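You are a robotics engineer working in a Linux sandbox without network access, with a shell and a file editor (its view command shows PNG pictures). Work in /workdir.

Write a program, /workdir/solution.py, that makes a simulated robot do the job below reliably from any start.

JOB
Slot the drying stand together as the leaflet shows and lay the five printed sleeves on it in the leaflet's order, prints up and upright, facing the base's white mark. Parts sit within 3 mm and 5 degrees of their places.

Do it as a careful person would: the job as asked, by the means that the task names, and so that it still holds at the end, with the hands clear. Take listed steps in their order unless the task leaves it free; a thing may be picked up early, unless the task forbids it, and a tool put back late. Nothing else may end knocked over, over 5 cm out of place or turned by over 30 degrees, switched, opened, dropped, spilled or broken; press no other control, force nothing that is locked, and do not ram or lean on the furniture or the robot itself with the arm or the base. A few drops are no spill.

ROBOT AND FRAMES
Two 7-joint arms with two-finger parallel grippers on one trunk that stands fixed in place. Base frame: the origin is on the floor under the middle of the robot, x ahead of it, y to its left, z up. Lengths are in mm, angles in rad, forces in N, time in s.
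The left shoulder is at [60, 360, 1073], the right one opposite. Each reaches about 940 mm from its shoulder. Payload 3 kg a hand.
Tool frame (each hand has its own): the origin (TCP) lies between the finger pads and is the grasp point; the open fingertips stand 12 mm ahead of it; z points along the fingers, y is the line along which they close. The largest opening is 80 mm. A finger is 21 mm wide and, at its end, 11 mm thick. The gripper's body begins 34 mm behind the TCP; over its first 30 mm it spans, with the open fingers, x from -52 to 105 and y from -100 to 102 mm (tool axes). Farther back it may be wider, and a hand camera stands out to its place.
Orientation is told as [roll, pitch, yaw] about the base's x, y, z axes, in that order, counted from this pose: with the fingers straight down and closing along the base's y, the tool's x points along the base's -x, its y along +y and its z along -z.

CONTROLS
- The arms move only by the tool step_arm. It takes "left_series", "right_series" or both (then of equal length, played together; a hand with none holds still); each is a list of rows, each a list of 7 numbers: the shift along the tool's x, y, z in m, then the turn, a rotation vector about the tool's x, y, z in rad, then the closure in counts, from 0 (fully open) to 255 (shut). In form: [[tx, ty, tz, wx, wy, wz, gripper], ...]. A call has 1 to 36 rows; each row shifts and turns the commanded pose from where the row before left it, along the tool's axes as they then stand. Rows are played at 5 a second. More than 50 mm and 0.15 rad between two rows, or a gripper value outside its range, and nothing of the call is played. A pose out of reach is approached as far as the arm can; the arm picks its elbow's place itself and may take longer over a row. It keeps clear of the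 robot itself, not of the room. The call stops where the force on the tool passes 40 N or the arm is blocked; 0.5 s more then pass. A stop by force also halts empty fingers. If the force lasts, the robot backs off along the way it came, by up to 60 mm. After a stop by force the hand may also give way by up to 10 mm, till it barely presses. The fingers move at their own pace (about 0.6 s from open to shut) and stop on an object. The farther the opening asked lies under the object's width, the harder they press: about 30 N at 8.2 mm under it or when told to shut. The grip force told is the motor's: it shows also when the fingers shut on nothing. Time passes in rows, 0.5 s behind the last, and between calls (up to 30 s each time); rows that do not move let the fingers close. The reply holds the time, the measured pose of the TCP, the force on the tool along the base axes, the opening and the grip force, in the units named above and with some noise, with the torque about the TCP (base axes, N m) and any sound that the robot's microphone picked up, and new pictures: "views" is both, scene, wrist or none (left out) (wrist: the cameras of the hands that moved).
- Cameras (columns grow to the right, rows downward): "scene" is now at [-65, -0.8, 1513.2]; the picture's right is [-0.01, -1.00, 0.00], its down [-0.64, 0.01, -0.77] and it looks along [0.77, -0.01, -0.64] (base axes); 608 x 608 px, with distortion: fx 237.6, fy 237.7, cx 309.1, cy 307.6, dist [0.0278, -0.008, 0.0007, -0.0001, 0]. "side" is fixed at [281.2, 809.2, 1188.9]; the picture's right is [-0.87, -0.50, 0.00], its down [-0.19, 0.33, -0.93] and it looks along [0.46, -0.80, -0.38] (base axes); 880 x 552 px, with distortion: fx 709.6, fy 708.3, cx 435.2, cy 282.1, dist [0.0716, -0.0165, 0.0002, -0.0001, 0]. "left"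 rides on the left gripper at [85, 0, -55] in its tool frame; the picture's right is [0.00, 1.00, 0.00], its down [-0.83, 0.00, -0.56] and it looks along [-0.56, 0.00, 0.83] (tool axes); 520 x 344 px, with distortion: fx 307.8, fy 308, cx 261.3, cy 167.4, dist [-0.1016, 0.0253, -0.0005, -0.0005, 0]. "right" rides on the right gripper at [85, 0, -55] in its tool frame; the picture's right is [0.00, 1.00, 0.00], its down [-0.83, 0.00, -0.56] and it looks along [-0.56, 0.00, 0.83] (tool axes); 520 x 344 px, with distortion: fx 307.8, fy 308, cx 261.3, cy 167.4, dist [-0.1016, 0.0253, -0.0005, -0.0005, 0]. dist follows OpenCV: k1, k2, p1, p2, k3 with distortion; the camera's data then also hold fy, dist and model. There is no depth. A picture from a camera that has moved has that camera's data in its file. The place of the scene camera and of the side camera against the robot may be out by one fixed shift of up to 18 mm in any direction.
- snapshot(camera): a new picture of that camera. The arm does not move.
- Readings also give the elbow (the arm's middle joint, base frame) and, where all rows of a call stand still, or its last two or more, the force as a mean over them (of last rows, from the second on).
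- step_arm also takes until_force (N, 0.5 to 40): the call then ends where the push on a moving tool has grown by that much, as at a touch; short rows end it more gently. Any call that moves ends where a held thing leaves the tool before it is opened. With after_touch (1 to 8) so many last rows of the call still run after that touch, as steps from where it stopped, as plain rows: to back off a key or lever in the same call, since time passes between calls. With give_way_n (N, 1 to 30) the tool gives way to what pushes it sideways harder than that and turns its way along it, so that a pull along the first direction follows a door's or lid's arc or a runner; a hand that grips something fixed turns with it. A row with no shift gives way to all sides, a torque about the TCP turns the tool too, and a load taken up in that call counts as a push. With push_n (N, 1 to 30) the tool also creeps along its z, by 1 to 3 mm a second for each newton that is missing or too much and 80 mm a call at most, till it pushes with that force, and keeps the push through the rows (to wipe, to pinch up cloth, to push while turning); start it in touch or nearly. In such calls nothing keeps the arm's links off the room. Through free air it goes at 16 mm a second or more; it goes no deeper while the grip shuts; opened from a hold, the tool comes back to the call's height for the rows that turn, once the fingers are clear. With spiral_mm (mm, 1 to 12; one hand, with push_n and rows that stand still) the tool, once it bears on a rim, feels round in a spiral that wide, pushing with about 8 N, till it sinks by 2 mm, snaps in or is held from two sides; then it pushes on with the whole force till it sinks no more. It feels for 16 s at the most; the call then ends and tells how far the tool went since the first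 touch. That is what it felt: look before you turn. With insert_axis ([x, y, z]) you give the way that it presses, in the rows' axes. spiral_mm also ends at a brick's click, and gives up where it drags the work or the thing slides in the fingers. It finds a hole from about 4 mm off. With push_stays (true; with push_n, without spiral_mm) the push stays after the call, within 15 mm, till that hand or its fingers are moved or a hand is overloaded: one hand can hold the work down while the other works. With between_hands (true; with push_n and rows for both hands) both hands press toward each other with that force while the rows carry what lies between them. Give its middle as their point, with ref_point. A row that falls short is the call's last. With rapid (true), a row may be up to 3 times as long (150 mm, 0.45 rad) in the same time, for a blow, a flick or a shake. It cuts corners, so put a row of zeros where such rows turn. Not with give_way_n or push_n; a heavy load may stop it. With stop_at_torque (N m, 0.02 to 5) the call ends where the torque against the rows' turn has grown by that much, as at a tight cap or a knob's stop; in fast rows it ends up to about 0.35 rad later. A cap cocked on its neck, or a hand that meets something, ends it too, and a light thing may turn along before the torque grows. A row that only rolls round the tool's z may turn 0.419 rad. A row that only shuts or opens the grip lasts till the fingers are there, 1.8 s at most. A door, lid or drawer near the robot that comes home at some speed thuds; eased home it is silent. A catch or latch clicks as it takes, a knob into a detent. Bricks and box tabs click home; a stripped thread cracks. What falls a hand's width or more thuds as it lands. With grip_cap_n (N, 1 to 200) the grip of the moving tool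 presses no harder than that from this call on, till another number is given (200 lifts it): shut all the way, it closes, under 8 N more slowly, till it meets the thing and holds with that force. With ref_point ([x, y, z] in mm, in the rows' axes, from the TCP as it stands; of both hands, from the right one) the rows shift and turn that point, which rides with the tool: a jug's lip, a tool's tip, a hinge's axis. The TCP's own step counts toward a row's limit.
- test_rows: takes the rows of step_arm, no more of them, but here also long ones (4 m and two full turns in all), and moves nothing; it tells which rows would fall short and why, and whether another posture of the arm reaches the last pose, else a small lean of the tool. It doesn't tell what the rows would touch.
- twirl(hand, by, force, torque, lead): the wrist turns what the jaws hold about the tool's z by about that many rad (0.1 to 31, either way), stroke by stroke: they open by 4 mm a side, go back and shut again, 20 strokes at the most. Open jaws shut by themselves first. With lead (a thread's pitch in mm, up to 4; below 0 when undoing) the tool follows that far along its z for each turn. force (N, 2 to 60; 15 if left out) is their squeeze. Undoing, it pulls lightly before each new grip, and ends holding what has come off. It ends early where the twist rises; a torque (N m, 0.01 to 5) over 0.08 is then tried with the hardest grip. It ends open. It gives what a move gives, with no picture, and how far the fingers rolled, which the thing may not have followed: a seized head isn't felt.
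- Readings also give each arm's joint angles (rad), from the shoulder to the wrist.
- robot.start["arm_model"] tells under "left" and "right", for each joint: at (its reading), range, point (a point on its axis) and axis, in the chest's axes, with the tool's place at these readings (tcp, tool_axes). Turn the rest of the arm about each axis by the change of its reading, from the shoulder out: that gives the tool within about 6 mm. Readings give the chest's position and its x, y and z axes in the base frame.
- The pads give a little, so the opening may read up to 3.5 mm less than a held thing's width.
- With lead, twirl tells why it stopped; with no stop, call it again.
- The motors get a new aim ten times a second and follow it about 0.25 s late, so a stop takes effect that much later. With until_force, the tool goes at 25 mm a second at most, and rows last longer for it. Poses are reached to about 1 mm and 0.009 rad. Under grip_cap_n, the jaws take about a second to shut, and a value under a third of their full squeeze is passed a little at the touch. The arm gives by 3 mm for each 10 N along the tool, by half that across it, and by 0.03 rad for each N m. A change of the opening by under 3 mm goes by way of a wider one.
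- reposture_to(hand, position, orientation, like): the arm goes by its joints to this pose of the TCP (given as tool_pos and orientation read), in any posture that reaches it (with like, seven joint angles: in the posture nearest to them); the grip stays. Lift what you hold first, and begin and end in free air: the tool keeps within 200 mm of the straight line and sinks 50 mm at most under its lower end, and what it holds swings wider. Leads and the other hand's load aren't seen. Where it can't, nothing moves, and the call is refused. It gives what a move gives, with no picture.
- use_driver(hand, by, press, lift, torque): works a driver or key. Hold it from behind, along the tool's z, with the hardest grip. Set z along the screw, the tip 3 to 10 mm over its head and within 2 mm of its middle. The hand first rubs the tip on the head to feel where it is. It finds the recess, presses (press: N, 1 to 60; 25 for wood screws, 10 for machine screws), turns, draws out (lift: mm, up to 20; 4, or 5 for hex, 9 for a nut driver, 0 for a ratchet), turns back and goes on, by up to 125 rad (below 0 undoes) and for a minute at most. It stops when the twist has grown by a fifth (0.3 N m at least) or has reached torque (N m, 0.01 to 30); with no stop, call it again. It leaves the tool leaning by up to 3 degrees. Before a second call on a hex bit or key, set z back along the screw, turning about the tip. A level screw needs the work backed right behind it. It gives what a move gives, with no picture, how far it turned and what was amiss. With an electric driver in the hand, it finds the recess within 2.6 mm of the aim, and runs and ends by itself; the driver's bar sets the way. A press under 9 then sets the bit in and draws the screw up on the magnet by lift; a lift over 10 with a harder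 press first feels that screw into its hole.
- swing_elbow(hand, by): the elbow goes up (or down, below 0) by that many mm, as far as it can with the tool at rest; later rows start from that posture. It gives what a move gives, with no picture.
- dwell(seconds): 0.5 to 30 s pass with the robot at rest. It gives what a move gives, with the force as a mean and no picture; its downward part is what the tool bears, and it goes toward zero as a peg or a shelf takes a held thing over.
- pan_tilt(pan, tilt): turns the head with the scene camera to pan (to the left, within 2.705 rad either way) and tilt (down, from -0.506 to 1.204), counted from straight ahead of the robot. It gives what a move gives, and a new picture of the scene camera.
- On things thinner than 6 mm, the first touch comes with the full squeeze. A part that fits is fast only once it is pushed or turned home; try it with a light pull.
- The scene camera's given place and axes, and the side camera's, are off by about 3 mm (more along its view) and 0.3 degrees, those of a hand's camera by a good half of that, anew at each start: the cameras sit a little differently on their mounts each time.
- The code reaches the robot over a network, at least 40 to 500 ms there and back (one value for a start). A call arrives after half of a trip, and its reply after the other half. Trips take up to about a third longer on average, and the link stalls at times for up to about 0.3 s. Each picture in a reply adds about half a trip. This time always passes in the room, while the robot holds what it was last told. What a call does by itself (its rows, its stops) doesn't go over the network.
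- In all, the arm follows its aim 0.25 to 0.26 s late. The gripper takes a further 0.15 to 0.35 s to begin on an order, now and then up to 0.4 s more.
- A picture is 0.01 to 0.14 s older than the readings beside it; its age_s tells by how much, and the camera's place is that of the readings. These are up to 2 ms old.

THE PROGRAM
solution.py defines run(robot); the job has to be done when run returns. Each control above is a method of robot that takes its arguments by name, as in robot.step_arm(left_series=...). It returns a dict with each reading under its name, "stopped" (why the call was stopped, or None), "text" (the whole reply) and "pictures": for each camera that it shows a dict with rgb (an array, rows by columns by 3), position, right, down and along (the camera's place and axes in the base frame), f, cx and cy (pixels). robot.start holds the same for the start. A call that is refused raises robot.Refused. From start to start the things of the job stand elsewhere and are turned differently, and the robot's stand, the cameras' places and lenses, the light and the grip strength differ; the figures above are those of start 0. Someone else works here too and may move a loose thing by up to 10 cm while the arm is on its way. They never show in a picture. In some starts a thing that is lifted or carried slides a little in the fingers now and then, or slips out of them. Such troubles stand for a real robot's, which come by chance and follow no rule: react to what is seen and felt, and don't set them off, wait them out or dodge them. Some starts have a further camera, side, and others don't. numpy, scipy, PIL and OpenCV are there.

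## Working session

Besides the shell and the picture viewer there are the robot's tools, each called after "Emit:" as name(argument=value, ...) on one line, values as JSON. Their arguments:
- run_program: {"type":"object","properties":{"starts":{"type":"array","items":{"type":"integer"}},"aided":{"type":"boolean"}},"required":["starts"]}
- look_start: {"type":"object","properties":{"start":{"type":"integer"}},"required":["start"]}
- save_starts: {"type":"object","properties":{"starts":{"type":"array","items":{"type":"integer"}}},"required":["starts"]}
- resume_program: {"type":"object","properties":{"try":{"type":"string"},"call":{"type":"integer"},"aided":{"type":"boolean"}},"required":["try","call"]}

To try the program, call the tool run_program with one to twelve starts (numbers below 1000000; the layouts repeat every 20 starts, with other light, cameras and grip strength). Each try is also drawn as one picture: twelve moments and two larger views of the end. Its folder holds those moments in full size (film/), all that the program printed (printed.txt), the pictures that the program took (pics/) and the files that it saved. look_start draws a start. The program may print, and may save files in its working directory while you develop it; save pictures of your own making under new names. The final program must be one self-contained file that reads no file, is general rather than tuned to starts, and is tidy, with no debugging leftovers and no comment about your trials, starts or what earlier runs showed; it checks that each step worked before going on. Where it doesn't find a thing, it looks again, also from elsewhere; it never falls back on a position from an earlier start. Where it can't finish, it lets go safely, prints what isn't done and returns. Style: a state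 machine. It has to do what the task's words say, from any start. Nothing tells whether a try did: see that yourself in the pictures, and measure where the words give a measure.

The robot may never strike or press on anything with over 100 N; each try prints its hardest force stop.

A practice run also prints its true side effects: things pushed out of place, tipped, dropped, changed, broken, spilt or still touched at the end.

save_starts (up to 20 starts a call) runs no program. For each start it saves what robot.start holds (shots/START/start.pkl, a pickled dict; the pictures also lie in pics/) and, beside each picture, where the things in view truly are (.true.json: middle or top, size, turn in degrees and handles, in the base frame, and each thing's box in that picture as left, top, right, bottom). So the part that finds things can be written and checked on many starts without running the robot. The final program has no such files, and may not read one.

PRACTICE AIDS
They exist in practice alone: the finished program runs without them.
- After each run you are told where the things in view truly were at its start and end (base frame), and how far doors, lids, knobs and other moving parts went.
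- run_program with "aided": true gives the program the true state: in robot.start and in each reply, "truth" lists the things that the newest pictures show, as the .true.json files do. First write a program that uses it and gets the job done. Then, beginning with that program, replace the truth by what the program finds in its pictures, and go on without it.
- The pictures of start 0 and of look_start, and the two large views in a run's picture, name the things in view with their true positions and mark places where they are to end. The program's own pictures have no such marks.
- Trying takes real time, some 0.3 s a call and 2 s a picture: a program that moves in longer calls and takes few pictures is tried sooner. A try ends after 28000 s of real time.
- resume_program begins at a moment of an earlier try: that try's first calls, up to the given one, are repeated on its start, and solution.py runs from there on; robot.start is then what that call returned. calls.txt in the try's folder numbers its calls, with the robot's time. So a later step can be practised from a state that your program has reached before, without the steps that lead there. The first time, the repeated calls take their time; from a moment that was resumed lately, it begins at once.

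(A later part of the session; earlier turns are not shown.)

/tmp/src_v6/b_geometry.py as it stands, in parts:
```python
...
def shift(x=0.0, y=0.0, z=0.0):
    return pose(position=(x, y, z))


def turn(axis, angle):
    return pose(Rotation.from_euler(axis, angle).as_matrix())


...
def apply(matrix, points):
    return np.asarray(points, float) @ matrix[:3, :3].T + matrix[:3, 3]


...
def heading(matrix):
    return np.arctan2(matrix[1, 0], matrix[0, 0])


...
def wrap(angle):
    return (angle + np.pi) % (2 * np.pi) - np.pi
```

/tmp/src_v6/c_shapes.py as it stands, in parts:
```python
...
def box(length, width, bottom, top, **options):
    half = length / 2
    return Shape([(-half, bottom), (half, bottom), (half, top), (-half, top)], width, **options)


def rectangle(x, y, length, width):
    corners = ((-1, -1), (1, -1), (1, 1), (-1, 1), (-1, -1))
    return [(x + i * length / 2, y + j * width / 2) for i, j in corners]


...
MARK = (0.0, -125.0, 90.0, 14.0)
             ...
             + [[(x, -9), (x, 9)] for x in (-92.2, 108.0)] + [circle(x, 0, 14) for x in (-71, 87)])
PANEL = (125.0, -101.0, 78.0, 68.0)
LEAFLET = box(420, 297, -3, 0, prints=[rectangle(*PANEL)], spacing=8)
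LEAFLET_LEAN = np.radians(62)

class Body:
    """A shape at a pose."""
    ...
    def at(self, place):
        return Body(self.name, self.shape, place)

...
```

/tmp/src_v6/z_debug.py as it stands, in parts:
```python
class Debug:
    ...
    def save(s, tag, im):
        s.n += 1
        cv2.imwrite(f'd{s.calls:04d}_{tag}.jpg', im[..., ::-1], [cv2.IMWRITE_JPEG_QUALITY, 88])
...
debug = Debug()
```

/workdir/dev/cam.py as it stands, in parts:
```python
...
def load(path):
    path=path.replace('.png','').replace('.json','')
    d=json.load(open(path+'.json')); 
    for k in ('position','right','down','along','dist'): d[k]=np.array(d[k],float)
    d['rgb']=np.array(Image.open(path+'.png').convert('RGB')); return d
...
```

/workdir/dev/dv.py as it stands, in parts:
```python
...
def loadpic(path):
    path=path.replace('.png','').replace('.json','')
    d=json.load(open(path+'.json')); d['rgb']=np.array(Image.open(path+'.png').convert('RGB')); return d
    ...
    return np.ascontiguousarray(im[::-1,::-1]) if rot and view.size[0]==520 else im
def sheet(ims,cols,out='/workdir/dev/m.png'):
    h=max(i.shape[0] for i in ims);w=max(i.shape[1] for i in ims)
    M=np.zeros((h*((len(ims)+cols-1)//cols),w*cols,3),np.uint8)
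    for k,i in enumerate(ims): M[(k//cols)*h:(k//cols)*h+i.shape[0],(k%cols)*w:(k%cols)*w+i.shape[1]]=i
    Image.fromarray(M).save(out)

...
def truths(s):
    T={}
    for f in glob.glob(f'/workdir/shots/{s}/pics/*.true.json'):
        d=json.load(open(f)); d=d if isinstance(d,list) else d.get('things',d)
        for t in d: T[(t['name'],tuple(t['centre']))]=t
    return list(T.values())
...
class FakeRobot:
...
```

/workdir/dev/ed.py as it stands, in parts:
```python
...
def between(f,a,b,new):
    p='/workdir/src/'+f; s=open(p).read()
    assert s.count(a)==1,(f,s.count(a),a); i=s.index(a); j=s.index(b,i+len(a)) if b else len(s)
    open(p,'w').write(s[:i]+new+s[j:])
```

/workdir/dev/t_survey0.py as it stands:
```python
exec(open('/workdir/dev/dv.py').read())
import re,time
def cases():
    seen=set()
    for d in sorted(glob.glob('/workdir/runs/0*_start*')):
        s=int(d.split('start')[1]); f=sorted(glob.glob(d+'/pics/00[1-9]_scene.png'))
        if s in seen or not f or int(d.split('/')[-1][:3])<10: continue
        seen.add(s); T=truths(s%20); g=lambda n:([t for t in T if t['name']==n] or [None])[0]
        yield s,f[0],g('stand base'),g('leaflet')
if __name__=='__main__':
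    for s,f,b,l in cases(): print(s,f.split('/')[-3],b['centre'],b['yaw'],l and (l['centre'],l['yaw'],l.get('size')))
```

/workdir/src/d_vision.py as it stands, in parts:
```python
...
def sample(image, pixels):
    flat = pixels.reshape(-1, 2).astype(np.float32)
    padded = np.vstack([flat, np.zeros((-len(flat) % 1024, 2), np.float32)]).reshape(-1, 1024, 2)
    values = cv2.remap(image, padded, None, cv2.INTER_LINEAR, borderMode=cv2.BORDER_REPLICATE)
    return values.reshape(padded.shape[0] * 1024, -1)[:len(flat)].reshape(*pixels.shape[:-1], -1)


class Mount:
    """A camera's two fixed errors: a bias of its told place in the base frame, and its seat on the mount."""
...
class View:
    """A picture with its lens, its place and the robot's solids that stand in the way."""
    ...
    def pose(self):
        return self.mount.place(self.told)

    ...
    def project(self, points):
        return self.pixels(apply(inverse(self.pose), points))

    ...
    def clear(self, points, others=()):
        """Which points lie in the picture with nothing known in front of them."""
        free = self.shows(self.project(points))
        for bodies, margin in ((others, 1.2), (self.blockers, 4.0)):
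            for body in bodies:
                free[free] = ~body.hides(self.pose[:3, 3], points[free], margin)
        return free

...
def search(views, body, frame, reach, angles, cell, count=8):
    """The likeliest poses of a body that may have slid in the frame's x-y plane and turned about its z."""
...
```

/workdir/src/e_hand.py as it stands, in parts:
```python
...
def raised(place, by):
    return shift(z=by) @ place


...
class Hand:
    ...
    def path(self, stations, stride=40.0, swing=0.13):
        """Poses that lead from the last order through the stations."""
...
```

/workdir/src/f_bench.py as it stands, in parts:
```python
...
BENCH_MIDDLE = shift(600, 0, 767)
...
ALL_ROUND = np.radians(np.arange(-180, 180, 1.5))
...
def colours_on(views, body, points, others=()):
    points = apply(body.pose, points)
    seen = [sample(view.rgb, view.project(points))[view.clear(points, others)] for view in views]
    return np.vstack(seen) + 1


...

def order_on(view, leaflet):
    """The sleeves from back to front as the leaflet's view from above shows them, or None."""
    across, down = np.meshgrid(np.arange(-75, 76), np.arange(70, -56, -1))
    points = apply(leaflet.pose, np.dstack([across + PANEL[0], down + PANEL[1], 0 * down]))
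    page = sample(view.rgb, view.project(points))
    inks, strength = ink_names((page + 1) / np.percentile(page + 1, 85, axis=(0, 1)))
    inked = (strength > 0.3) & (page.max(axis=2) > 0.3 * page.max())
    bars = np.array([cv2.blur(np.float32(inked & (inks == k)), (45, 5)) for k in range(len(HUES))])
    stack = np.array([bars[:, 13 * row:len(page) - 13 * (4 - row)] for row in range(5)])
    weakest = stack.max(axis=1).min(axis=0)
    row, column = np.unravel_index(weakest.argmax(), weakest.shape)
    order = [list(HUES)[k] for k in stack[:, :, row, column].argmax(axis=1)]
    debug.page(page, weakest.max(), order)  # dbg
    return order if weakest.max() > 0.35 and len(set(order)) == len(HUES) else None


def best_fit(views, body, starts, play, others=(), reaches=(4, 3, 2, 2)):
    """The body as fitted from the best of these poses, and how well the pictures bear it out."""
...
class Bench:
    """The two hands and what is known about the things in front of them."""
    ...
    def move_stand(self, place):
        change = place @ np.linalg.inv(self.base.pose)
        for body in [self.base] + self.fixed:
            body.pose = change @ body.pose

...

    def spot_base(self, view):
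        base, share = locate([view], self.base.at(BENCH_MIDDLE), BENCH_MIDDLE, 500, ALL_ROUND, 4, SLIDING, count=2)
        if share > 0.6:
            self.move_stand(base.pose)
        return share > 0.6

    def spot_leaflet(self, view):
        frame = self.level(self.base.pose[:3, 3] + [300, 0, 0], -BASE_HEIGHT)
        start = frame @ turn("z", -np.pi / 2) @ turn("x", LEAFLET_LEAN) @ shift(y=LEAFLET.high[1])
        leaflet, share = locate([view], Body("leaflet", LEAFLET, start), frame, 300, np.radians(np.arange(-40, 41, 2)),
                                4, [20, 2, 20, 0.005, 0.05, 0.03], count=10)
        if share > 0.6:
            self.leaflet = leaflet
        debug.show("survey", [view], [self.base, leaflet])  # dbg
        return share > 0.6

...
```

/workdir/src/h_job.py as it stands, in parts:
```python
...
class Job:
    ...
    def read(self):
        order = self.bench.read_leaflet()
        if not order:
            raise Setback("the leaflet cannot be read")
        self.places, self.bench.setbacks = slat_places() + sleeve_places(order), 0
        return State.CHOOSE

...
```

```bash
cd /workdir && cat > /tmp/e2.py <<'E'
import sys; sys.path.insert(0,'dev'); from ed import *
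between('f_bench.py','    def spot_base(self, view):','    def spot_leaflet(self, view):','''    def spot_base(self, view):
        """Finds the base in the head's picture.  Its height there tells how far the camera's told height is off."""
        finds = search([view], self.base.at(BENCH_MIDDLE), BENCH_MIDDLE, 500, ALL_ROUND, 4, 16)
        starts = [place for _, place in finds if plainness(view, self.base.at(place)) > 0.7][:4]
        starts = [raised(place @ turn("z", spin), by) for place in starts for spin in (0, np.pi) for by in (-10, 10)]
        base, share = best_fit([view], self.base, starts, [20, 20, 20, 0, 0, 0.1])
        if share < 0.6 or not marked([view], base):
            return False
        height = base.pose[2, 3] - BENCH_MIDDLE[2, 3]
        self.head.bias = raised(self.head.bias, height)
        self.move_stand(raised(base.pose, -height))
        return True

''')
sub('f_bench.py','''def order_on(view, leaflet):''','''def plainness(view, base):
    """The share of the base's top that shows one and the same colour."""
    top = colours_on([view], base, [(x, y, 0) for x in range(-120, 121, 20) for y in (-75, -50, -25, 25, 50, 75)])
    return np.mean(np.abs(top / np.median(top, axis=0) - 1).max(axis=1) < 0.3) if len(top) else 0.0


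def marked(views, base):
    """Whether the white mark is at the end of the base where it is taken to be."""
    front, back = (colours_on(views, base, [(x, y, 0) for x in range(-30, 31, 10)]) for y in (MARK[1], -MARK[1]))
    return min(len(front), len(back)) > 0 and np.median(front) > 1.3 * np.median(back)


def order_on(view, leaflet):''')
E
python3 /tmp/e2.py; cat > dev/t_survey.py <<'E'
exec(open('/workdir/dev/t_survey0.py').read().replace("__name__=='__main__'","False"))
LEAF={}
for d in glob.glob('/workdir/shots/*'):
    s=int(d.split('/')[-1])
    for t in truths(s):
        if t['name']=='leaflet': LEAF[s%20]=t
def allcases():
    for s,f,b,l in cases(): yield s,f,b
    for s in list(range(20))+list(range(900,960)): yield s,f'/workdir/shots/{s}/pics/000_scene.png',[t for t in truths(s) if t['name']=='stand base'][0]
start=pickle.load(open('/workdir/shots/0/start.pkl','rb'))
said=[]; debug.say=lambda *a:said.append(a); debug.save=lambda tag,im:Image.fromarray(im).save('/workdir/dev/m.png')
C=list(allcases()); k,n=int(sys.argv[1]),int(sys.argv[2]); only=[int(a) for a in sys.argv[3:]]
for s,f,tb in C[k::n]:
    if only and s not in only: continue
    b=Bench(FakeRobot(start)); v=View(loadpic(f),b.head); said.clear(); t0=time.time()
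    ok=b.spot_base(v); e=b.base.pose[:2,3]-tb['centre'][:2]; dy=np.degrees(wrap(heading(b.base.pose)-np.radians(tb['yaw'])))
    line=f"{s:4d} {ok!s:5} e={e.round()} z={b.head.bias[2,3]:.0f} dyaw={dy:.0f} n={said[0][2]} {[x[1] for x in said[0][3]]} plain={plainness(v,b.base):.2f}".replace('np.float64','')
    if ok:
        ok2=b.spot_leaflet(v); L=LEAF.get(s%20)
        line+=f" | {ok2!s:5} {[x[1] for x in said[-1][3]]}".replace('np.float64','')
        if ok2 and L: line+=f" L={(b.leaflet.pose[:3,3]-L['centre']-np.r_[e,0]).round()} {np.degrees(heading(b.leaflet.pose))-L['yaw']:.0f}"
    print(line,flush=True)
E
(OMP_NUM_THREADS=1 python3 dev/t_survey.py 0 2 > /tmp/s0.txt 2>&1 & OMP_NUM_THREADS=1 python3 dev/t_survey.py 1 2 > /tmp/s1.txt 2>&1; wait); cat /tmp/s0.txt /tmp/s1.txt | sort -n | sed 's/[()]//g' | cut -c1-150
```

```text
   0 True  e=[-1.  7.] z=16 dyaw=0 n=16 [0.97, 0.97, 0.97] plain=1.00 | True  [0.85, 0.57, 0.53]
   1 True  e=[-4.  2.] z=9 dyaw=-0 n=16 [0.95, 0.91, 0.63] plain=1.00 | True  [0.8, 0.77, 0.58] L=[-15.  -2.   1.] 4
   2 True  e=[5. 4.] z=6 dyaw=0 n=12 [0.97, 0.97, 0.93] plain=1.00 | True  [0.86, 0.52, 0.51] L=[-26.   1.   6.] -2
   3 True  e=[-2. -1.] z=6 dyaw=-180 n=16 [0.66, 0.64, 0.61] plain=1.00 | True  [0.73, 0.65, 0.48] L=[-17.   2.   6.] -1
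   4 True  e=[4. 0.] z=15 dyaw=0 n=16 [0.9, 0.86, 0.55] plain=1.00 | True  [0.83, 0.57, 0.56]
   5 True  e=[4. 5.] z=5 dyaw=1 n=16 [0.95, 0.9, 0.66] plain=1.00 | True  [0.67, 0.45, 0.44] L=[-26.  -1.   4.] 1
   6 True  e=[ 8. -1.] z=13 dyaw=-0 n=16 [0.96, 0.92, 0.63] plain=1.00 | True  [0.88, 0.78, 0.61]
   7 True  e=[6. 2.] z=13 dyaw=0 n=16 [0.97, 0.94, 0.94] plain=1.00 | True  [0.82, 0.61, 0.55] L=[-26.  -2.   6.] 1
   8 True  e=[ 5. -1.] z=12 dyaw=1 n=16 [0.96, 0.66, 0.65] plain=1.00 | True  [0.71, 0.46, 0.44] L=[-33.   3.  11.] 1
   9 True  e=[8. 0.] z=4 dyaw=-0 n=16 [0.97, 0.64, 0.57] plain=1.00 | True  [0.72, 0.63, 0.52] L=[-24.   0.   1.] -1
  10 True  e=[5. 7.] z=8 dyaw=1 n=16 [0.91, 0.86, 0.68] plain=1.00 | True  [0.76, 0.57, 0.5] L=[-23.   0.   1.] 0
  11 True  e=[ 1. -2.] z=7 dyaw=-0 n=16 [0.95, 0.95, 0.91] plain=1.00 | True  [0.81, 0.59, 0.58] L=[-32.   2.  10.] -1
  12 True  e=[3. 4.] z=11 dyaw=-0 n=16 [0.95, 0.92, 0.92] plain=1.00 | True  [0.83, 0.81, 0.58]
  13 True  e=[-1.  3.] z=11 dyaw=-0 n=12 [0.97, 0.64, 0.63] plain=1.00 | True  [0.71, 0.69, 0.64] L=[-28.   1.   8.] 2
  14 True  e=[ 3. -6.] z=9 dyaw=-0 n=16 [0.98, 0.67, 0.59] plain=1.00 | True  [0.65, 0.49, 0.49] L=[-25.  -3.   4.] 0
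  15 True  e=[-0.  5.] z=6 dyaw=-0 n=12 [0.92, 0.92, 0.88] plain=1.00 | True  [0.72, 0.57, 0.55] L=[-21.  -3.  -1.] -1
  16 True  e=[4. 2.] z=5 dyaw=0 n=16 [0.96, 0.96, 0.92] plain=1.00 | True  [0.81, 0.56, 0.51] L=[-24.  -0.   2.] -0
  17 True  e=[-6. -3.] z=9 dyaw=0 n=16 [0.95, 0.91, 0.66] plain=1.00 | False [0.59, 0.5, 0.49]
  18 True  e=[11. -0.] z=11 dyaw=0 n=8 [0.96, 0.89, 0.57] plain=1.00 | True  [0.6, 0.58, 0.52]
  19 True  e=[ 6. -0.] z=14 dyaw=-0 n=16 [0.95, 0.91, 0.66] plain=1.00 | False [0.59, 0.52, 0.51]
  40 True  e=[-3.  7.] z=16 dyaw=0 n=12 [0.91, 0.91, 0.86] plain=1.00 | True  [0.91, 0.58, 0.46]
  42 True  e=[ 3. -1.] z=7 dyaw=0 n=16 [0.96, 0.64, 0.63] plain=1.00 | True  [0.85, 0.53, 0.49] L=[-25.   1.   7.] -3
  43 True  e=[1. 2.] z=12 dyaw=0 n=16 [0.97, 0.94, 0.68] plain=1.00 | True  [0.63, 0.52, 0.5] L=[-9. -1. -1.] -4
  45 True  e=[ 7. -2.] z=12 dyaw=0 n=16 [0.96, 0.96, 0.91] plain=1.00 | True  [0.84, 0.58, 0.53] L=[-25.   1.   5.] -1
  46 True  e=[-2.  5.] z=12 dyaw=-0 n=12 [0.93, 0.93, 0.89] plain=1.00 | True  [0.93, 0.59, 0.53]
  47 True  e=[8. 4.] z=12 dyaw=0 n=12 [0.95, 0.92, 0.92] plain=1.00 | True  [0.89, 0.67, 0.49] L=[-28.  -2.   9.] 2
  48 True  e=[1. 9.] z=10 dyaw=0 n=16 [0.96, 0.92, 0.69] plain=1.00 | True  [0.77, 0.44, 0.42] L=[-24.  -1.   7.] 1
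  49 True  e=[-2. -1.] z=10 dyaw=-0 n=12 [0.97, 0.93, 0.7] plain=1.00 | True  [0.87, 0.54, 0.52] L=[-24.  -1.   3.] -2
  50 True  e=[-4.  2.] z=16 dyaw=1 n=16 [0.94, 0.9, 0.59] plain=1.00 | True  [0.93, 0.47, 0.42] L=[-28.   1.   8.] -1
  52 True  e=[ 4. -1.] z=6 dyaw=-0 n=16 [0.95, 0.91, 0.62] plain=1.00 | True  [0.94, 0.52, 0.47]
  55 True  e=[-2.  4.] z=12 dyaw=0 n=16 [0.96, 0.92, 0.59] plain=1.00 | True  [0.88, 0.88, 0.48] L=[-21.  -2.  -1.] -0
  58 True  e=[-4.  1.] z=7 dyaw=-0 n=12 [0.93, 0.93, 0.87] plain=1.00 | True  [0.94, 0.5, 0.5]
 100 True  e=[6. 5.] z=11 dyaw=0 n=16 [0.93, 0.93, 0.93] plain=1.00 | True  [0.95, 0.9, 0.6]
 101 True  e=[ 0. -1.] z=5 dyaw=0 n=16 [0.96, 0.92, 0.59] plain=1.00 | True  [0.8, 0.56, 0.51] L=[-17.  -2.   3.] 5
 102 True  e=[0. 5.] z=16 dyaw=0 n=16 [0.97, 0.93, 0.93] plain=1.00 | True  [0.8, 0.48, 0.43] L=[-25.  -0.   6.] -0
 103 True  e=[5. 2.] z=13 dyaw=-0 n=12 [0.91, 0.64, 0.59] plain=1.00 | True  [0.88, 0.54, 0.51] L=[-28.  -0.   8.] -0
 104 False e=[ -71. -104.] z=0 dyaw=88 n=16 [0.65, 0.64, 0.64] plain=0.49
 105 False e=[ 114. -113.] z=0 dyaw=90 n=16 [0.58, 0.58, 0.57] plain=0.42
 106 True  e=[ 2. -4.] z=8 dyaw=-0 n=16 [0.94, 0.94, 0.92] plain=1.00 | True  [0.87, 0.45, 0.44]
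 107 True  e=[7. 5.] z=13 dyaw=0 n=12 [0.97, 0.93, 0.72] plain=1.00 | True  [0.81, 0.54, 0.48] L=[-21.  -0.   1.] -1
 108 True  e=[-3.  3.] z=12 dyaw=1 n=16 [0.96, 0.92, 0.63] plain=1.00 | True  [0.88, 0.87, 0.48] L=[-31.  -1.  12.] 3
 109 True  e=[-2.  2.] z=17 dyaw=0 n=12 [0.97, 0.93, 0.64] plain=1.00 | True  [0.87, 0.67, 0.54] L=[-27.  -0.   8.] 2
 110 True  e=[-5. -4.] z=15 dyaw=0 n=16 [0.9, 0.58, 0.58] plain=1.00 | True  [0.87, 0.5, 0.45] L=[-24.   0.   5.] -1
 111 True  e=[-0. -4.] z=11 dyaw=-0 n=16 [0.93, 0.89, 0.63] plain=1.00 | True  [0.8, 0.77, 0.53] L=[-20.   2.  -1.] 1
 112 True  e=[6. 6.] z=10 dyaw=-0 n=16 [0.97, 0.92, 0.61] plain=1.00 | True  [0.89, 0.47, 0.42]
 113 True  e=[-2. -1.] z=8 dyaw=-0 n=16 [0.97, 0.97, 0.93] plain=1.00 | True  [0.89, 0.6, 0.54] L=[-24.  -0.   6.] 1
 114 True  e=[ 5. -9.] z=10 dyaw=-1 n=16 [0.91, 0.87, 0.59] plain=1.00 | True  [0.89, 0.84, 0.43] L=[-28.  -4.  10.] 1
 115 True  e=[6. 1.] z=9 dyaw=0 n=16 [0.95, 0.6, 0.59] plain=1.00 | True  [0.85, 0.56, 0.5] L=[-23.  -0.   1.] 0
 116 True  e=[3. 4.] z=9 dyaw=0 n=12 [0.95, 0.91, 0.71] plain=1.00 | True  [0.86, 0.51, 0.48] L=[-25.  -1.   4.] 0
 117 True  e=[4. 1.] z=2 dyaw=1 n=16 [0.86, 0.83, 0.6] plain=1.00 | True  [0.78, 0.5, 0.49] L=[-24.  -3.   3.] 1
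 118 True  e=[2. 3.] z=10 dyaw=0 n=16 [0.89, 0.71, 0.62] plain=1.00 | True  [0.92, 0.52, 0.51]
 119 True  e=[-1.  8.] z=10 dyaw=0 n=16 [0.93, 0.58, 0.57] plain=1.00 | True  [0.86, 0.83, 0.51] L=[-24.  -4.   7.] 3
 120 True  e=[13. -0.] z=7 dyaw=0 n=16 [0.96, 0.96, 0.93] plain=1.00 | True  [0.91, 0.63, 0.51]
 121 True  e=[4. 6.] z=14 dyaw=0 n=16 [0.96, 0.96, 0.92] plain=1.00 | True  [0.89, 0.56, 0.47] L=[-28.   3.  10.] -2
 122 True  e=[-6. -5.] z=9 dyaw=0 n=16 [0.96, 0.96, 0.92] plain=1.00 | True  [0.91, 0.82, 0.46] L=[-29.   0.   9.] -3
 123 True  e=[1. 1.] z=11 dyaw=-0 n=16 [0.93, 0.75, 0.6] plain=1.00 | True  [0.81, 0.65, 0.41] L=[-23.   0.   2.] -1
 130 True  e=[ 9. -2.] z=5 dyaw=0 n=16 [0.94, 0.94, 0.9] plain=1.00 | True  [0.87, 0.54, 0.48] L=[-30.  -1.   8.] -2
 132 True  e=[ 4. -3.] z=9 dyaw=-1 n=16 [0.93, 0.58, 0.58] plain=1.00 | True  [0.78, 0.73, 0.48]
 138 True  e=[-7.  6.] z=13 dyaw=0 n=8 [0.61, 0.6, 0.56] plain=1.00 | True  [0.91, 0.48, 0.45]
 140 True  e=[  3. -10.] z=15 dyaw=-0 n=16 [0.96, 0.96, 0.95] plain=1.00 | False [0.58, 0.52, 0.51]
 141 True  e=[ 9. -1.] z=15 dyaw=0 n=16 [0.97, 0.93, 0.69] plain=1.00 | True  [0.87, 0.85, 0.83] L=[-28.   3.   9.] -2
 142 True  e=[2. 5.] z=12 dyaw=0 n=16 [0.94, 0.89, 0.63] plain=1.00 | True  [0.83, 0.74, 0.55] L=[-21.  -1.   1.] -0
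 143 True  e=[5. 3.] z=6 dyaw=-0 n=16 [0.94, 0.64, 0.62] plain=1.00 | True  [0.88, 0.83, 0.47] L=[-24.   1.   3.] -1
 144 True  e=[2. 0.] z=9 dyaw=0 n=12 [0.92, 0.89, 0.59] plain=1.00 | True  [0.84, 0.83, 0.58]
 145 True  e=[ 2. -4.] z=10 dyaw=0 n=16 [0.88, 0.53, 0.53] plain=1.00 | True  [0.88, 0.55, 0.53] L=[-25.  -1.   3.] -0
 146 True  e=[4. 4.] z=9 dyaw=-0 n=12 [0.92, 0.92, 0.89] plain=1.00 | True  [0.85, 0.59, 0.56]
 147 True  e=[ 1. -8.] z=12 dyaw=-0 n=16 [0.95, 0.91, 0.63] plain=1.00 | True  [0.83, 0.6, 0.51] L=[-20.  -2.  -2.] -2
 148 True  e=[5. 5.] z=7 dyaw=0 n=16 [0.96, 0.93, 0.66] plain=1.00 | True  [0.89, 0.64, 0.52] L=[-26.   0.   6.] -1
 149 True  e=[1. 4.] z=11 dyaw=-0 n=12 [0.95, 0.91, 0.59] plain=1.00 | True  [0.87, 0.86, 0.65] L=[-23.   0.   1.] -1
 150 True  e=[-5. -4.] z=8 dyaw=0 n=16 [0.93, 0.57, 0.57] plain=1.00 | True  [0.91, 0.48, 0.47] L=[-30.  -0.   9.] -2
 151 True  e=[ 4. -0.] z=15 dyaw=-0 n=16 [0.92, 0.92, 0.88] plain=1.00 | True  [0.85, 0.72, 0.53] L=[-24.   4.   4.] -1
 152 True  e=[-2.  2.] z=13 dyaw=-0 n=16 [0.98, 0.98, 0.94] plain=1.00 | True  [0.89, 0.76, 0.51]
 153 True  e=[-1. -0.] z=9 dyaw=-0 n=16 [0.98, 0.93, 0.65] plain=1.00 | True  [0.79, 0.67, 0.55] L=[ 1. -3. -6.] 1
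 154 True  e=[ 3. -6.] z=17 dyaw=-0 n=16 [0.95, 0.95, 0.91] plain=1.00 | True  [0.89, 0.56, 0.41] L=[-26.  -2.   7.] -0
 155 True  e=[0. 6.] z=12 dyaw=0 n=16 [0.97, 0.97, 0.93] plain=1.00 | True  [0.86, 0.84, 0.54] L=[-23.  -2.   2.] 1
 156 True  e=[ 4. -4.] z=5 dyaw=0 n=16 [0.94, 0.9, 0.65] plain=1.00 | True  [0.84, 0.5, 0.48] L=[-26.  -1.   5.] 1
 157 True  e=[ 5. -2.] z=7 dyaw=0 n=16 [0.9, 0.86, 0.65] plain=1.00 | True  [0.92, 0.82, 0.48] L=[-26.  -2.   9.] -2
 158 False e=[ 26. -60.] z=0 dyaw=-88 n=8 [0.86, 0.6, 0.58] plain=0.94
 159 True  e=[2. 8.] z=13 dyaw=-0 n=16 [0.92, 0.69, 0.59] plain=1.00 | True  [0.83, 0.81, 0.49] L=[-21.  -1.  -0.] -2
 160 True  e=[ 3. -1.] z=4 dyaw=0 n=16 [0.95, 0.95, 0.95] plain=1.00 | True  [0.87, 0.51, 0.46]
 900 True  e=[2. 0.] z=6 dyaw=1 n=16 [0.96, 0.96, 0.96] plain=1.00 | True  [0.89, 0.86, 0.56]
 901 True  e=[4. 2.] z=7 dyaw=-0 n=16 [0.97, 0.92, 0.67] plain=1.00 | True  [0.74, 0.59, 0.49] L=[-23.  -0.  -0.] 1
 902 True  e=[11. -1.] z=17 dyaw=0 n=16 [0.97, 0.93, 0.93] plain=1.00 | True  [0.84, 0.55, 0.53] L=[-28.  -1.  10.] -1
 903 True  e=[4. 2.] z=5 dyaw=0 n=16 [0.97, 0.94, 0.68] plain=1.00 | True  [0.77, 0.59, 0.52] L=[-24.   2.   3.] -1
 904 False e=[ -71. -104.] z=0 dyaw=88 n=16 [0.66, 0.66, 0.62] plain=0.46
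 905 True  e=[-1.  9.] z=15 dyaw=0 n=16 [0.93, 0.89, 0.89] plain=1.00 | True  [0.75, 0.6, 0.5] L=[-23.  -1.  -0.] 0
 906 True  e=[ 9. -3.] z=13 dyaw=-0 n=16 [0.98, 0.94, 0.63] plain=1.00 | True  [0.7, 0.66, 0.53]
 907 True  e=[-7. -5.] z=16 dyaw=-0 n=8 [0.98, 0.98, 0.94] plain=1.00 | False [0.53, 0.51, 0.49]
 908 True  e=[4. 4.] z=8 dyaw=0 n=12 [0.93, 0.89, 0.89] plain=1.00 | True  [0.76, 0.45, 0.44] L=[-29.   1.   7.] -1
 909 True  e=[ 2. -1.] z=9 dyaw=-0 n=16 [0.97, 0.93, 0.69] plain=1.00 | True  [0.76, 0.57, 0.56] L=[-24.  -0.   2.] -2
 910 True  e=[6. 8.] z=14 dyaw=0 n=12 [0.95, 0.95, 0.9] plain=1.00 | False [0.6, 0.47, 0.46]
 911 True  e=[ 1. -2.] z=14 dyaw=-0 n=16 [0.95, 0.95, 0.91] plain=1.00 | True  [0.82, 0.79, 0.74] L=[-21.   5.   2.] -1
 912 True  e=[-0.  4.] z=6 dyaw=-1 n=16 [0.95, 0.95, 0.9] plain=1.00 | True  [0.83, 0.74, 0.46]
 913 True  e=[2. 1.] z=10 dyaw=-0 n=12 [0.98, 0.94, 0.63] plain=1.00 | True  [0.8, 0.63, 0.47] L=[-28.   2.   7.] -1
 914 True  e=[-6.  0.] z=13 dyaw=-0 n=12 [0.97, 0.93, 0.63] plain=1.00 | True  [0.7, 0.49, 0.45] L=[-24.   0.   2.] -0
 915 True  e=[3. 1.] z=6 dyaw=0 n=16 [0.97, 0.66, 0.59] plain=1.00 | False [0.58, 0.57, 0.54]
 916 True  e=[5. 2.] z=13 dyaw=0 n=16 [0.96, 0.91, 0.59] plain=1.00 | True  [0.69, 0.55, 0.49] L=[-21.   1.   1.] -0
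 917 True  e=[2. 3.] z=14 dyaw=-0 n=16 [0.95, 0.91, 0.64] plain=1.00 | True  [0.81, 0.76, 0.51] L=[-20.   1.  -1.] 0
 918 True  e=[6. 1.] z=11 dyaw=0 n=12 [0.96, 0.9, 0.61] plain=1.00 | True  [0.71, 0.63, 0.56]
 919 True  e=[4. 6.] z=16 dyaw=0 n=16 [0.96, 0.96, 0.92] plain=1.00 | True  [0.63, 0.58, 0.55] L=[-8. -3. -9.] -0
 920 True  e=[7. 1.] z=10 dyaw=0 n=16 [0.97, 0.97, 0.97] plain=1.00 | True  [0.85, 0.67, 0.56]
 921 True  e=[ 3. -1.] z=6 dyaw=0 n=16 [0.97, 0.93, 0.71] plain=1.00 | True  [0.75, 0.58, 0.57] L=[-28.   3.   6.] -0
 922 True  e=[1. 0.] z=12 dyaw=0 n=16 [0.97, 0.93, 0.65] plain=1.00 | True  [0.62, 0.55, 0.5] L=[-11.   5.  -6.] -1
 923 False e=[ 2. 50.] z=0 dyaw=91 n=16 [0.68, 0.66, 0.65] plain=0.96
 924 True  e=[ 1. -2.] z=7 dyaw=1 n=16 [0.9, 0.9, 0.86] plain=1.00 | True  [0.83, 0.57, 0.49]
 925 True  e=[9. 5.] z=15 dyaw=1 n=16 [0.98, 0.93, 0.6] plain=1.00 | True  [0.73, 0.69, 0.49] L=[-19.  -0.   5.] 3
 926 True  e=[ 1. -0.] z=8 dyaw=-0 n=16 [0.93, 0.9, 0.89] plain=1.00 | False [0.57, 0.52, 0.51]
 927 True  e=[-2.  2.] z=7 dyaw=0 n=16 [0.95, 0.91, 0.67] plain=1.00 | True  [0.67, 0.51, 0.48] L=[-27.   1.   5.] -1
 928 True  e=[2. 3.] z=9 dyaw=1 n=16 [0.97, 0.93, 0.66] plain=1.00 | True  [0.77, 0.69, 0.46] L=[-22.   2.   1.] -1
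 929 False e=[103.  46.] z=0 dyaw=86 n=16 [0.64, 0.64, 0.64] plain=0.65
 930 True  e=[ 5. -5.] z=10 dyaw=0 n=16 [0.95, 0.95, 0.91] plain=1.00 | True  [0.76, 0.62, 0.55] L=[-22.  -3.   0.] -0
 931 True  e=[2. 1.] z=7 dyaw=-1 n=16 [0.96, 0.92, 0.61] plain=1.00 | True  [0.81, 0.64, 0.51] L=[-27.   1.   7.] -1
 932 True  e=[ 8. -3.] z=7 dyaw=-0 n=16 [0.92, 0.92, 0.88] plain=1.00 | True  [0.82, 0.81, 0.52]
 933 True  e=[ 4. -1.] z=8 dyaw=-0 n=16 [0.97, 0.64, 0.63] plain=1.00 | True  [0.76, 0.69, 0.56] L=[-24.  -1.   6.] 2
 934 True  e=[1. 8.] z=19 dyaw=0 n=12 [0.98, 0.65, 0.62] plain=1.00 | True  [0.76, 0.75, 0.5] L=[ 4. -3. -6.] -1
 935 True  e=[3. 6.] z=6 dyaw=0 n=12 [0.97, 0.93, 0.6] plain=1.00 | True  [0.69, 0.53, 0.52] L=[-23.  -2.   0.] -1
 936 True  e=[ 4. -1.] z=15 dyaw=0 n=12 [0.97, 0.97, 0.93] plain=1.00 | True  [0.66, 0.57, 0.54] L=[-14.  -2.  -6.] -0
 937 True  e=[6. 2.] z=20 dyaw=-1 n=16 [0.91, 0.91, 0.87] plain=1.00 | True  [0.75, 0.5, 0.45] L=[-26.  -1.   7.] -1
 938 True  e=[3. 7.] z=18 dyaw=0 n=8 [0.95, 0.89, 0.57] plain=1.00 | True  [0.62, 0.6, 0.53]
 939 True  e=[4. 2.] z=12 dyaw=-0 n=16 [0.94, 0.9, 0.65] plain=1.00 | True  [0.84, 0.55, 0.49] L=[-26.  -4.   7.] 1
 940 True  e=[4. 2.] z=13 dyaw=1 n=16 [0.94, 0.94, 0.94] plain=1.00 | True  [0.9, 0.56, 0.54]
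 941 True  e=[-4.  6.] z=14 dyaw=-0 n=12 [0.98, 0.98, 0.94] plain=1.00 | True  [0.84, 0.62, 0.54] L=[-27.   1.   7.] -0
 942 True  e=[-0.  5.] z=5 dyaw=0 n=16 [0.97, 0.92, 0.68] plain=1.00 | True  [0.86, 0.43, 0.41] L=[-29.  -2.   9.] -1
 943 True  e=[14.  5.] z=17 dyaw=0 n=12 [0.96, 0.93, 0.93] plain=1.00 | True  [0.73, 0.54, 0.49] L=[-27.   3.   8.] -1
 944 True  e=[0. 1.] z=3 dyaw=1 n=16 [0.95, 0.91, 0.63] plain=1.00 | True  [0.79, 0.75, 0.59]
 945 True  e=[6. 4.] z=12 dyaw=1 n=16 [0.96, 0.96, 0.92] plain=1.00 | True  [0.76, 0.63, 0.6] L=[-19.  -1.   5.] 4
 946 True  e=[ 8. -9.] z=6 dyaw=-0 n=16 [0.94, 0.94, 0.91] plain=1.00 | True  [0.67, 0.51, 0.47]
 947 True  e=[ 4. -5.] z=8 dyaw=0 n=12 [0.95, 0.95, 0.91] plain=1.00 | True  [0.74, 0.63, 0.53] L=[-26.  -0.   5.] -2
 948 True  e=[0. 2.] z=5 dyaw=1 n=16 [0.97, 0.92, 0.7] plain=1.00 | True  [0.79, 0.5, 0.49] L=[-23.   3.   2.] -2
 949 True  e=[ 3. -5.] z=13 dyaw=0 n=16 [0.97, 0.92, 0.66] plain=1.00 | True  [0.79, 0.53, 0.5] L=[-21.   2.  -1.] -2
 950 True  e=[ 1. -1.] z=14 dyaw=0 n=12 [0.95, 0.95, 0.9] plain=1.00 | True  [0.77, 0.6, 0.59] L=[-24.  -0.   4.] -2
 951 True  e=[ 7. -2.] z=5 dyaw=-1 n=16 [0.97, 0.63, 0.6] plain=1.00 | True  [0.7, 0.56, 0.48] L=[-22.  -0.   2.] 0
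 952 True  e=[7. 2.] z=11 dyaw=-0 n=16 [0.94, 0.9, 0.9] plain=1.00 | True  [0.62, 0.54, 0.52]
 953 True  e=[-1.  2.] z=8 dyaw=-0 n=16 [0.96, 0.92, 0.58] plain=1.00 | True  [0.87, 0.48, 0.47] L=[-25.   3.   6.] -2
 954 True  e=[3. 4.] z=11 dyaw=-0 n=12 [0.97, 0.92, 0.7] plain=1.00 | True  [0.82, 0.62, 0.57] L=[-28.  -2.   8.] -1
 955 True  e=[-3.  1.] z=7 dyaw=0 n=16 [0.96, 0.92, 0.61] plain=1.00 | True  [0.84, 0.59, 0.54] L=[-23.  -0.   2.] -1
 956 True  e=[-4.  1.] z=15 dyaw=0 n=16 [0.97, 0.58, 0.57] plain=1.00 | True  [0.8, 0.78, 0.63] L=[-23.  -1.   1.] -0
 957 True  e=[3. 1.] z=9 dyaw=-0 n=16 [0.9, 0.86, 0.65] plain=1.00 | True  [0.74, 0.52, 0.51] L=[-22.  -0.  -1.] -0
 958 True  e=[-4. -2.] z=12 dyaw=-0 n=8 [0.86, 0.8, 0.51] plain=1.00 | True  [0.8, 0.58, 0.55]
 959 True  e=[-4.  1.] z=6 dyaw=0 n=16 [0.96, 0.91, 0.66] plain=1.00 | True  [0.77, 0.56, 0.56] L=[-26.  -2.   8.] 3
```

```bash
cd /workdir && cat > /tmp/lf.py <<'E'
exec(open('/workdir/dev/dv.py').read())
s=901; t=[t for t in truths(s) if t['name']=='leaflet'][0]
v=View(loadpic(f'/workdir/shots/{s}/pics/000_side.png'),Mount())
P=shift(*t['centre'])@turn('z',np.radians(t['yaw']))@shift(y=-26)@turn('x',LEAFLET_LEAN)
L=Body('l',LEAFLET,P); debug.say=lambda *a:None
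starts=[shift(a,b,c)@P for a in(-15,0,15) for b in(-15,0,15) for c in(-15,0,15)]
L,sh=best_fit([v],L,starts,[20,20,20,.03,.05,.03],reaches=(10,8,6,4,3,2,2)); print(sh,L.pose.round(2))
a,d=np.meshgrid(np.arange(-220,220.1,.5),np.arange(160,-160.1,-.5))
page=sample(v.rgb,v.project(apply(L.pose,np.dstack([a,d,0*a])))); g=page.mean(2)
Image.fromarray(page.clip(0,255).astype(np.uint8)).save('dev/m.png')
from scipy.signal import find_peaks
r=np.median(g[:,40:-40],axis=1); p,_=find_peaks(-r,prominence=3); print('rows',d[p,0])
for lo,hi in((110,260),(270,430),(450,600)):
    c=np.median(g[lo:hi],axis=0); p,_=find_peaks(-c,prominence=6); print('cols',a[0,p])
E
python3 /tmp/lf.py
```

```text
0.6734133214290287 [[ -0.03   0.5   -0.87 784.76]
 [ -1.    -0.01   0.03  64.92]
 [  0.     0.87   0.5  880.55]
 [  0.     0.     0.     1.  ]]
rows [ 145.5  138.5  132.5  123.5  112.   107.5   71.    64.    35.5   19.5   -2.5  -22.5  -32.   -53.5  -63.   -69.5  -91.5  -96.5 -109.5 -117.5 -120.  -141.5 -151. ]
cols [-215.  -203.5 -177.  -170.5 -160.5 -136.  -103.   -52.   -43.    -1.5   32.    42.5  112.   180.5]
cols [-203.  -166.5 -163.5 -154.  -141.5 -137.  -128.5 -102.5  -65.5  -52.   -40.   -26.5   -1.    30.5   39.5   47.    68.5  100.   149.5  200. ]
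cols [-203.  -173.5 -170.  -153.5 -144.  -127.  -102.5  -58.   -46.   -34.   -28.     6.    50.    89.5  104.5  113.5  140.5  151.   160.5  200.5]
```

View /workdir/dev/m.png

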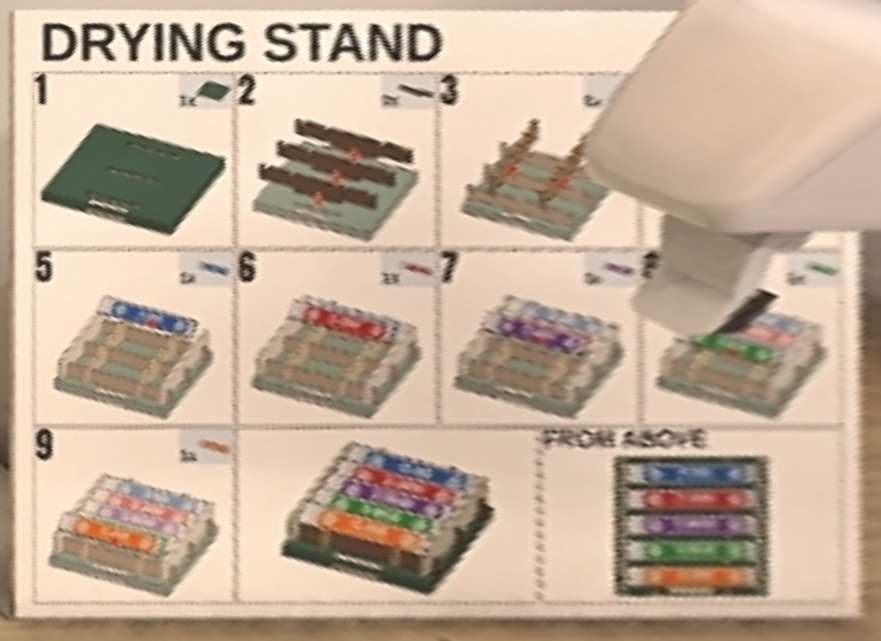

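```bash
cd /workdir && cat > /tmp/e3.py <<'E'
import sys; sys.path.insert(0,'dev'); from ed import *
sub('c_shapes.py','''PANEL = (125.0, -101.0, 78.0, 68.0)
LEAFLET = box(420, 297, -3, 0, prints=[rectangle(*PANEL)], spacing=8)
''','''PANEL = (126.0, -105.5, 76.0, 70.0)
LEAFLET = box(420, 300, -3, 0, spacing=8, prints=[rectangle(*PANEL)] + [[(-200, y), (200, y)] for y in (119, 31.5, -56)]
              + [[(x, -56), (x, 119)] for x in (-100.5, 0, 100.5)])
''')
between('f_bench.py','    def spot_base(self, view):','    def spot_leaflet(self, view):','''    def spot_base(self, view):
        """Finds the base in the head's picture.  Its height there tells how far the camera's told height is off."""
        starts = []
        for frame in (raised(BENCH_MIDDLE, by) for by in (-16, -8, 0, 8, 16)):
            finds = search([view], self.base.at(frame), frame, 500, ALL_ROUND, 4, 12)
            starts += [place for _, place in finds if plainness(view, self.base.at(place)) > 0.7][:2]
        base, _ = best_fit([view], self.base, starts, [20, 20, 20, 0, 0, 0.1])
        starts = [place for place in (base.pose, base.pose @ turn("z", np.pi)) if marked([view], base.at(place))]
        base, share = best_fit([view], base, starts, [5, 5, 5, 0, 0, 0.03])
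        if share < 0.72:
            return False
        height = base.pose[2, 3] - BENCH_MIDDLE[2, 3]
        self.head.bias = raised(self.head.bias, height)
        self.move_stand(raised(base.pose, -height))
        return True

''')
E
python3 /tmp/e3.py; python3 - <<'E'
p='/workdir/dev/t_survey.py'; s=open(p).read()
s=s[:s.index("for s,f,tb in C[k::n]")]+'''for s,f,tb in C[k::n]:
    if only and s not in only: continue
    b=Bench(FakeRobot(start)); v=View(loadpic(f),b.head); said.clear(); t0=time.time()
    ok=b.spot_base(v); e=b.base.pose[:2,3]-tb['centre'][:2]; dy=np.degrees(wrap(heading(b.base.pose)-np.radians(tb['yaw'])))
    r=dict(s=s,ok=bool(ok),e=float(np.linalg.norm(e).round()),dy=round(float(dy)),sh=[float(x[1]) for x in said[1][3]],t=round(time.time()-t0,1))
    if ok:
        r['ok2']=bool(b.spot_leaflet(v)); L=LEAF.get(s%20); r['ls']=[float(x[1]) for x in said[-1][3]]
        if r['ok2'] and L: r['L']=(b.leaflet.pose[:3,3]-L['centre']-np.r_[e,0]+[26,0,0]).round().tolist(); r['Ly']=round(float(np.degrees(heading(b.leaflet.pose))-L['yaw']))
    print(json.dumps(r),flush=True)
'''
open(p,'w').write(s)
open('/workdir/dev/t_survey.sh','w').write('''cd /workdir
(OMP_NUM_THREADS=1 python3 dev/t_survey.py 0 2 > /tmp/s0.txt 2>&1 & OMP_NUM_THREADS=1 python3 dev/t_survey.py 1 2 > /tmp/s1.txt 2>&1; wait)
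cat /tmp/s0.txt /tmp/s1.txt | python3 -c "
import sys,json,numpy as np
R=[json.loads(l) for l in sys.stdin]
q=lambda x:np.percentile(x,[0,5,50,95,100]).round(2)
print(len(R),'base share',q([r['sh'][0] for r in R if r['sh']]),'err',q([r['e'] for r in R]),'t',q([r['t'] for r in R]))
print('leaf share',q([r['ls'][0] for r in R if 'ls' in r]),'err',q([np.linalg.norm(r['L']) for r in R if 'L' in r]))
for r in R:
    if not r['ok'] or abs(r['dy'])>3 or r['sh'][0]<0.85 or not r['ok2'] or np.linalg.norm(r.get('L',0))>15: print(r)
"
''')
E
bash dev/t_survey.sh
```

```text
140 base share [0.86 0.91 0.96 0.98 0.98] err [ 1.  2.  5. 10. 14.] t [2.5 2.6 3.  4.1 4.6]
leaf share [0.51 0.6  0.75 0.81 0.82] err [ 4.58  5.    6.4   8.06 10.82]
{'s': 18, 'ok': True, 'e': 11.0, 'dy': 0, 'sh': [0.96], 't': 2.7, 'ok2': False, 'ls': [0.6, 0.51, 0.48]}
{'s': 904, 'ok': True, 'e': 7.0, 'dy': 1, 'sh': [0.95], 't': 3.6, 'ok2': False, 'ls': [0.52, 0.46, 0.4]}
{'s': 938, 'ok': True, 'e': 8.0, 'dy': 0, 'sh': [0.94], 't': 3.2, 'ok2': False, 'ls': [0.51, 0.5, 0.41]}
{'s': 946, 'ok': True, 'e': 12.0, 'dy': 0, 'sh': [0.94], 't': 2.9, 'ok2': False, 'ls': [0.54, 0.37, 0.36]}
{'s': 19, 'ok': True, 'e': 6.0, 'dy': 0, 'sh': [0.95], 't': 3.2, 'ok2': False, 'ls': [0.59, 0.49, 0.43]}
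{'s': 907, 'ok': True, 'e': 8.0, 'dy': 0, 'sh': [0.98], 't': 3.3, 'ok2': False, 'ls': [0.52, 0.51, 0.47]}
{'s': 927, 'ok': True, 'e': 3.0, 'dy': 0, 'sh': [0.95], 't': 3.0, 'ok2': False, 'ls': [0.6, 0.5, 0.48]}
{'s': 943, 'ok': True, 'e': 14.0, 'dy': 0, 'sh': [0.96], 't': 3.1, 'ok2': False, 'ls': [0.6, 0.44, 0.43]}
```

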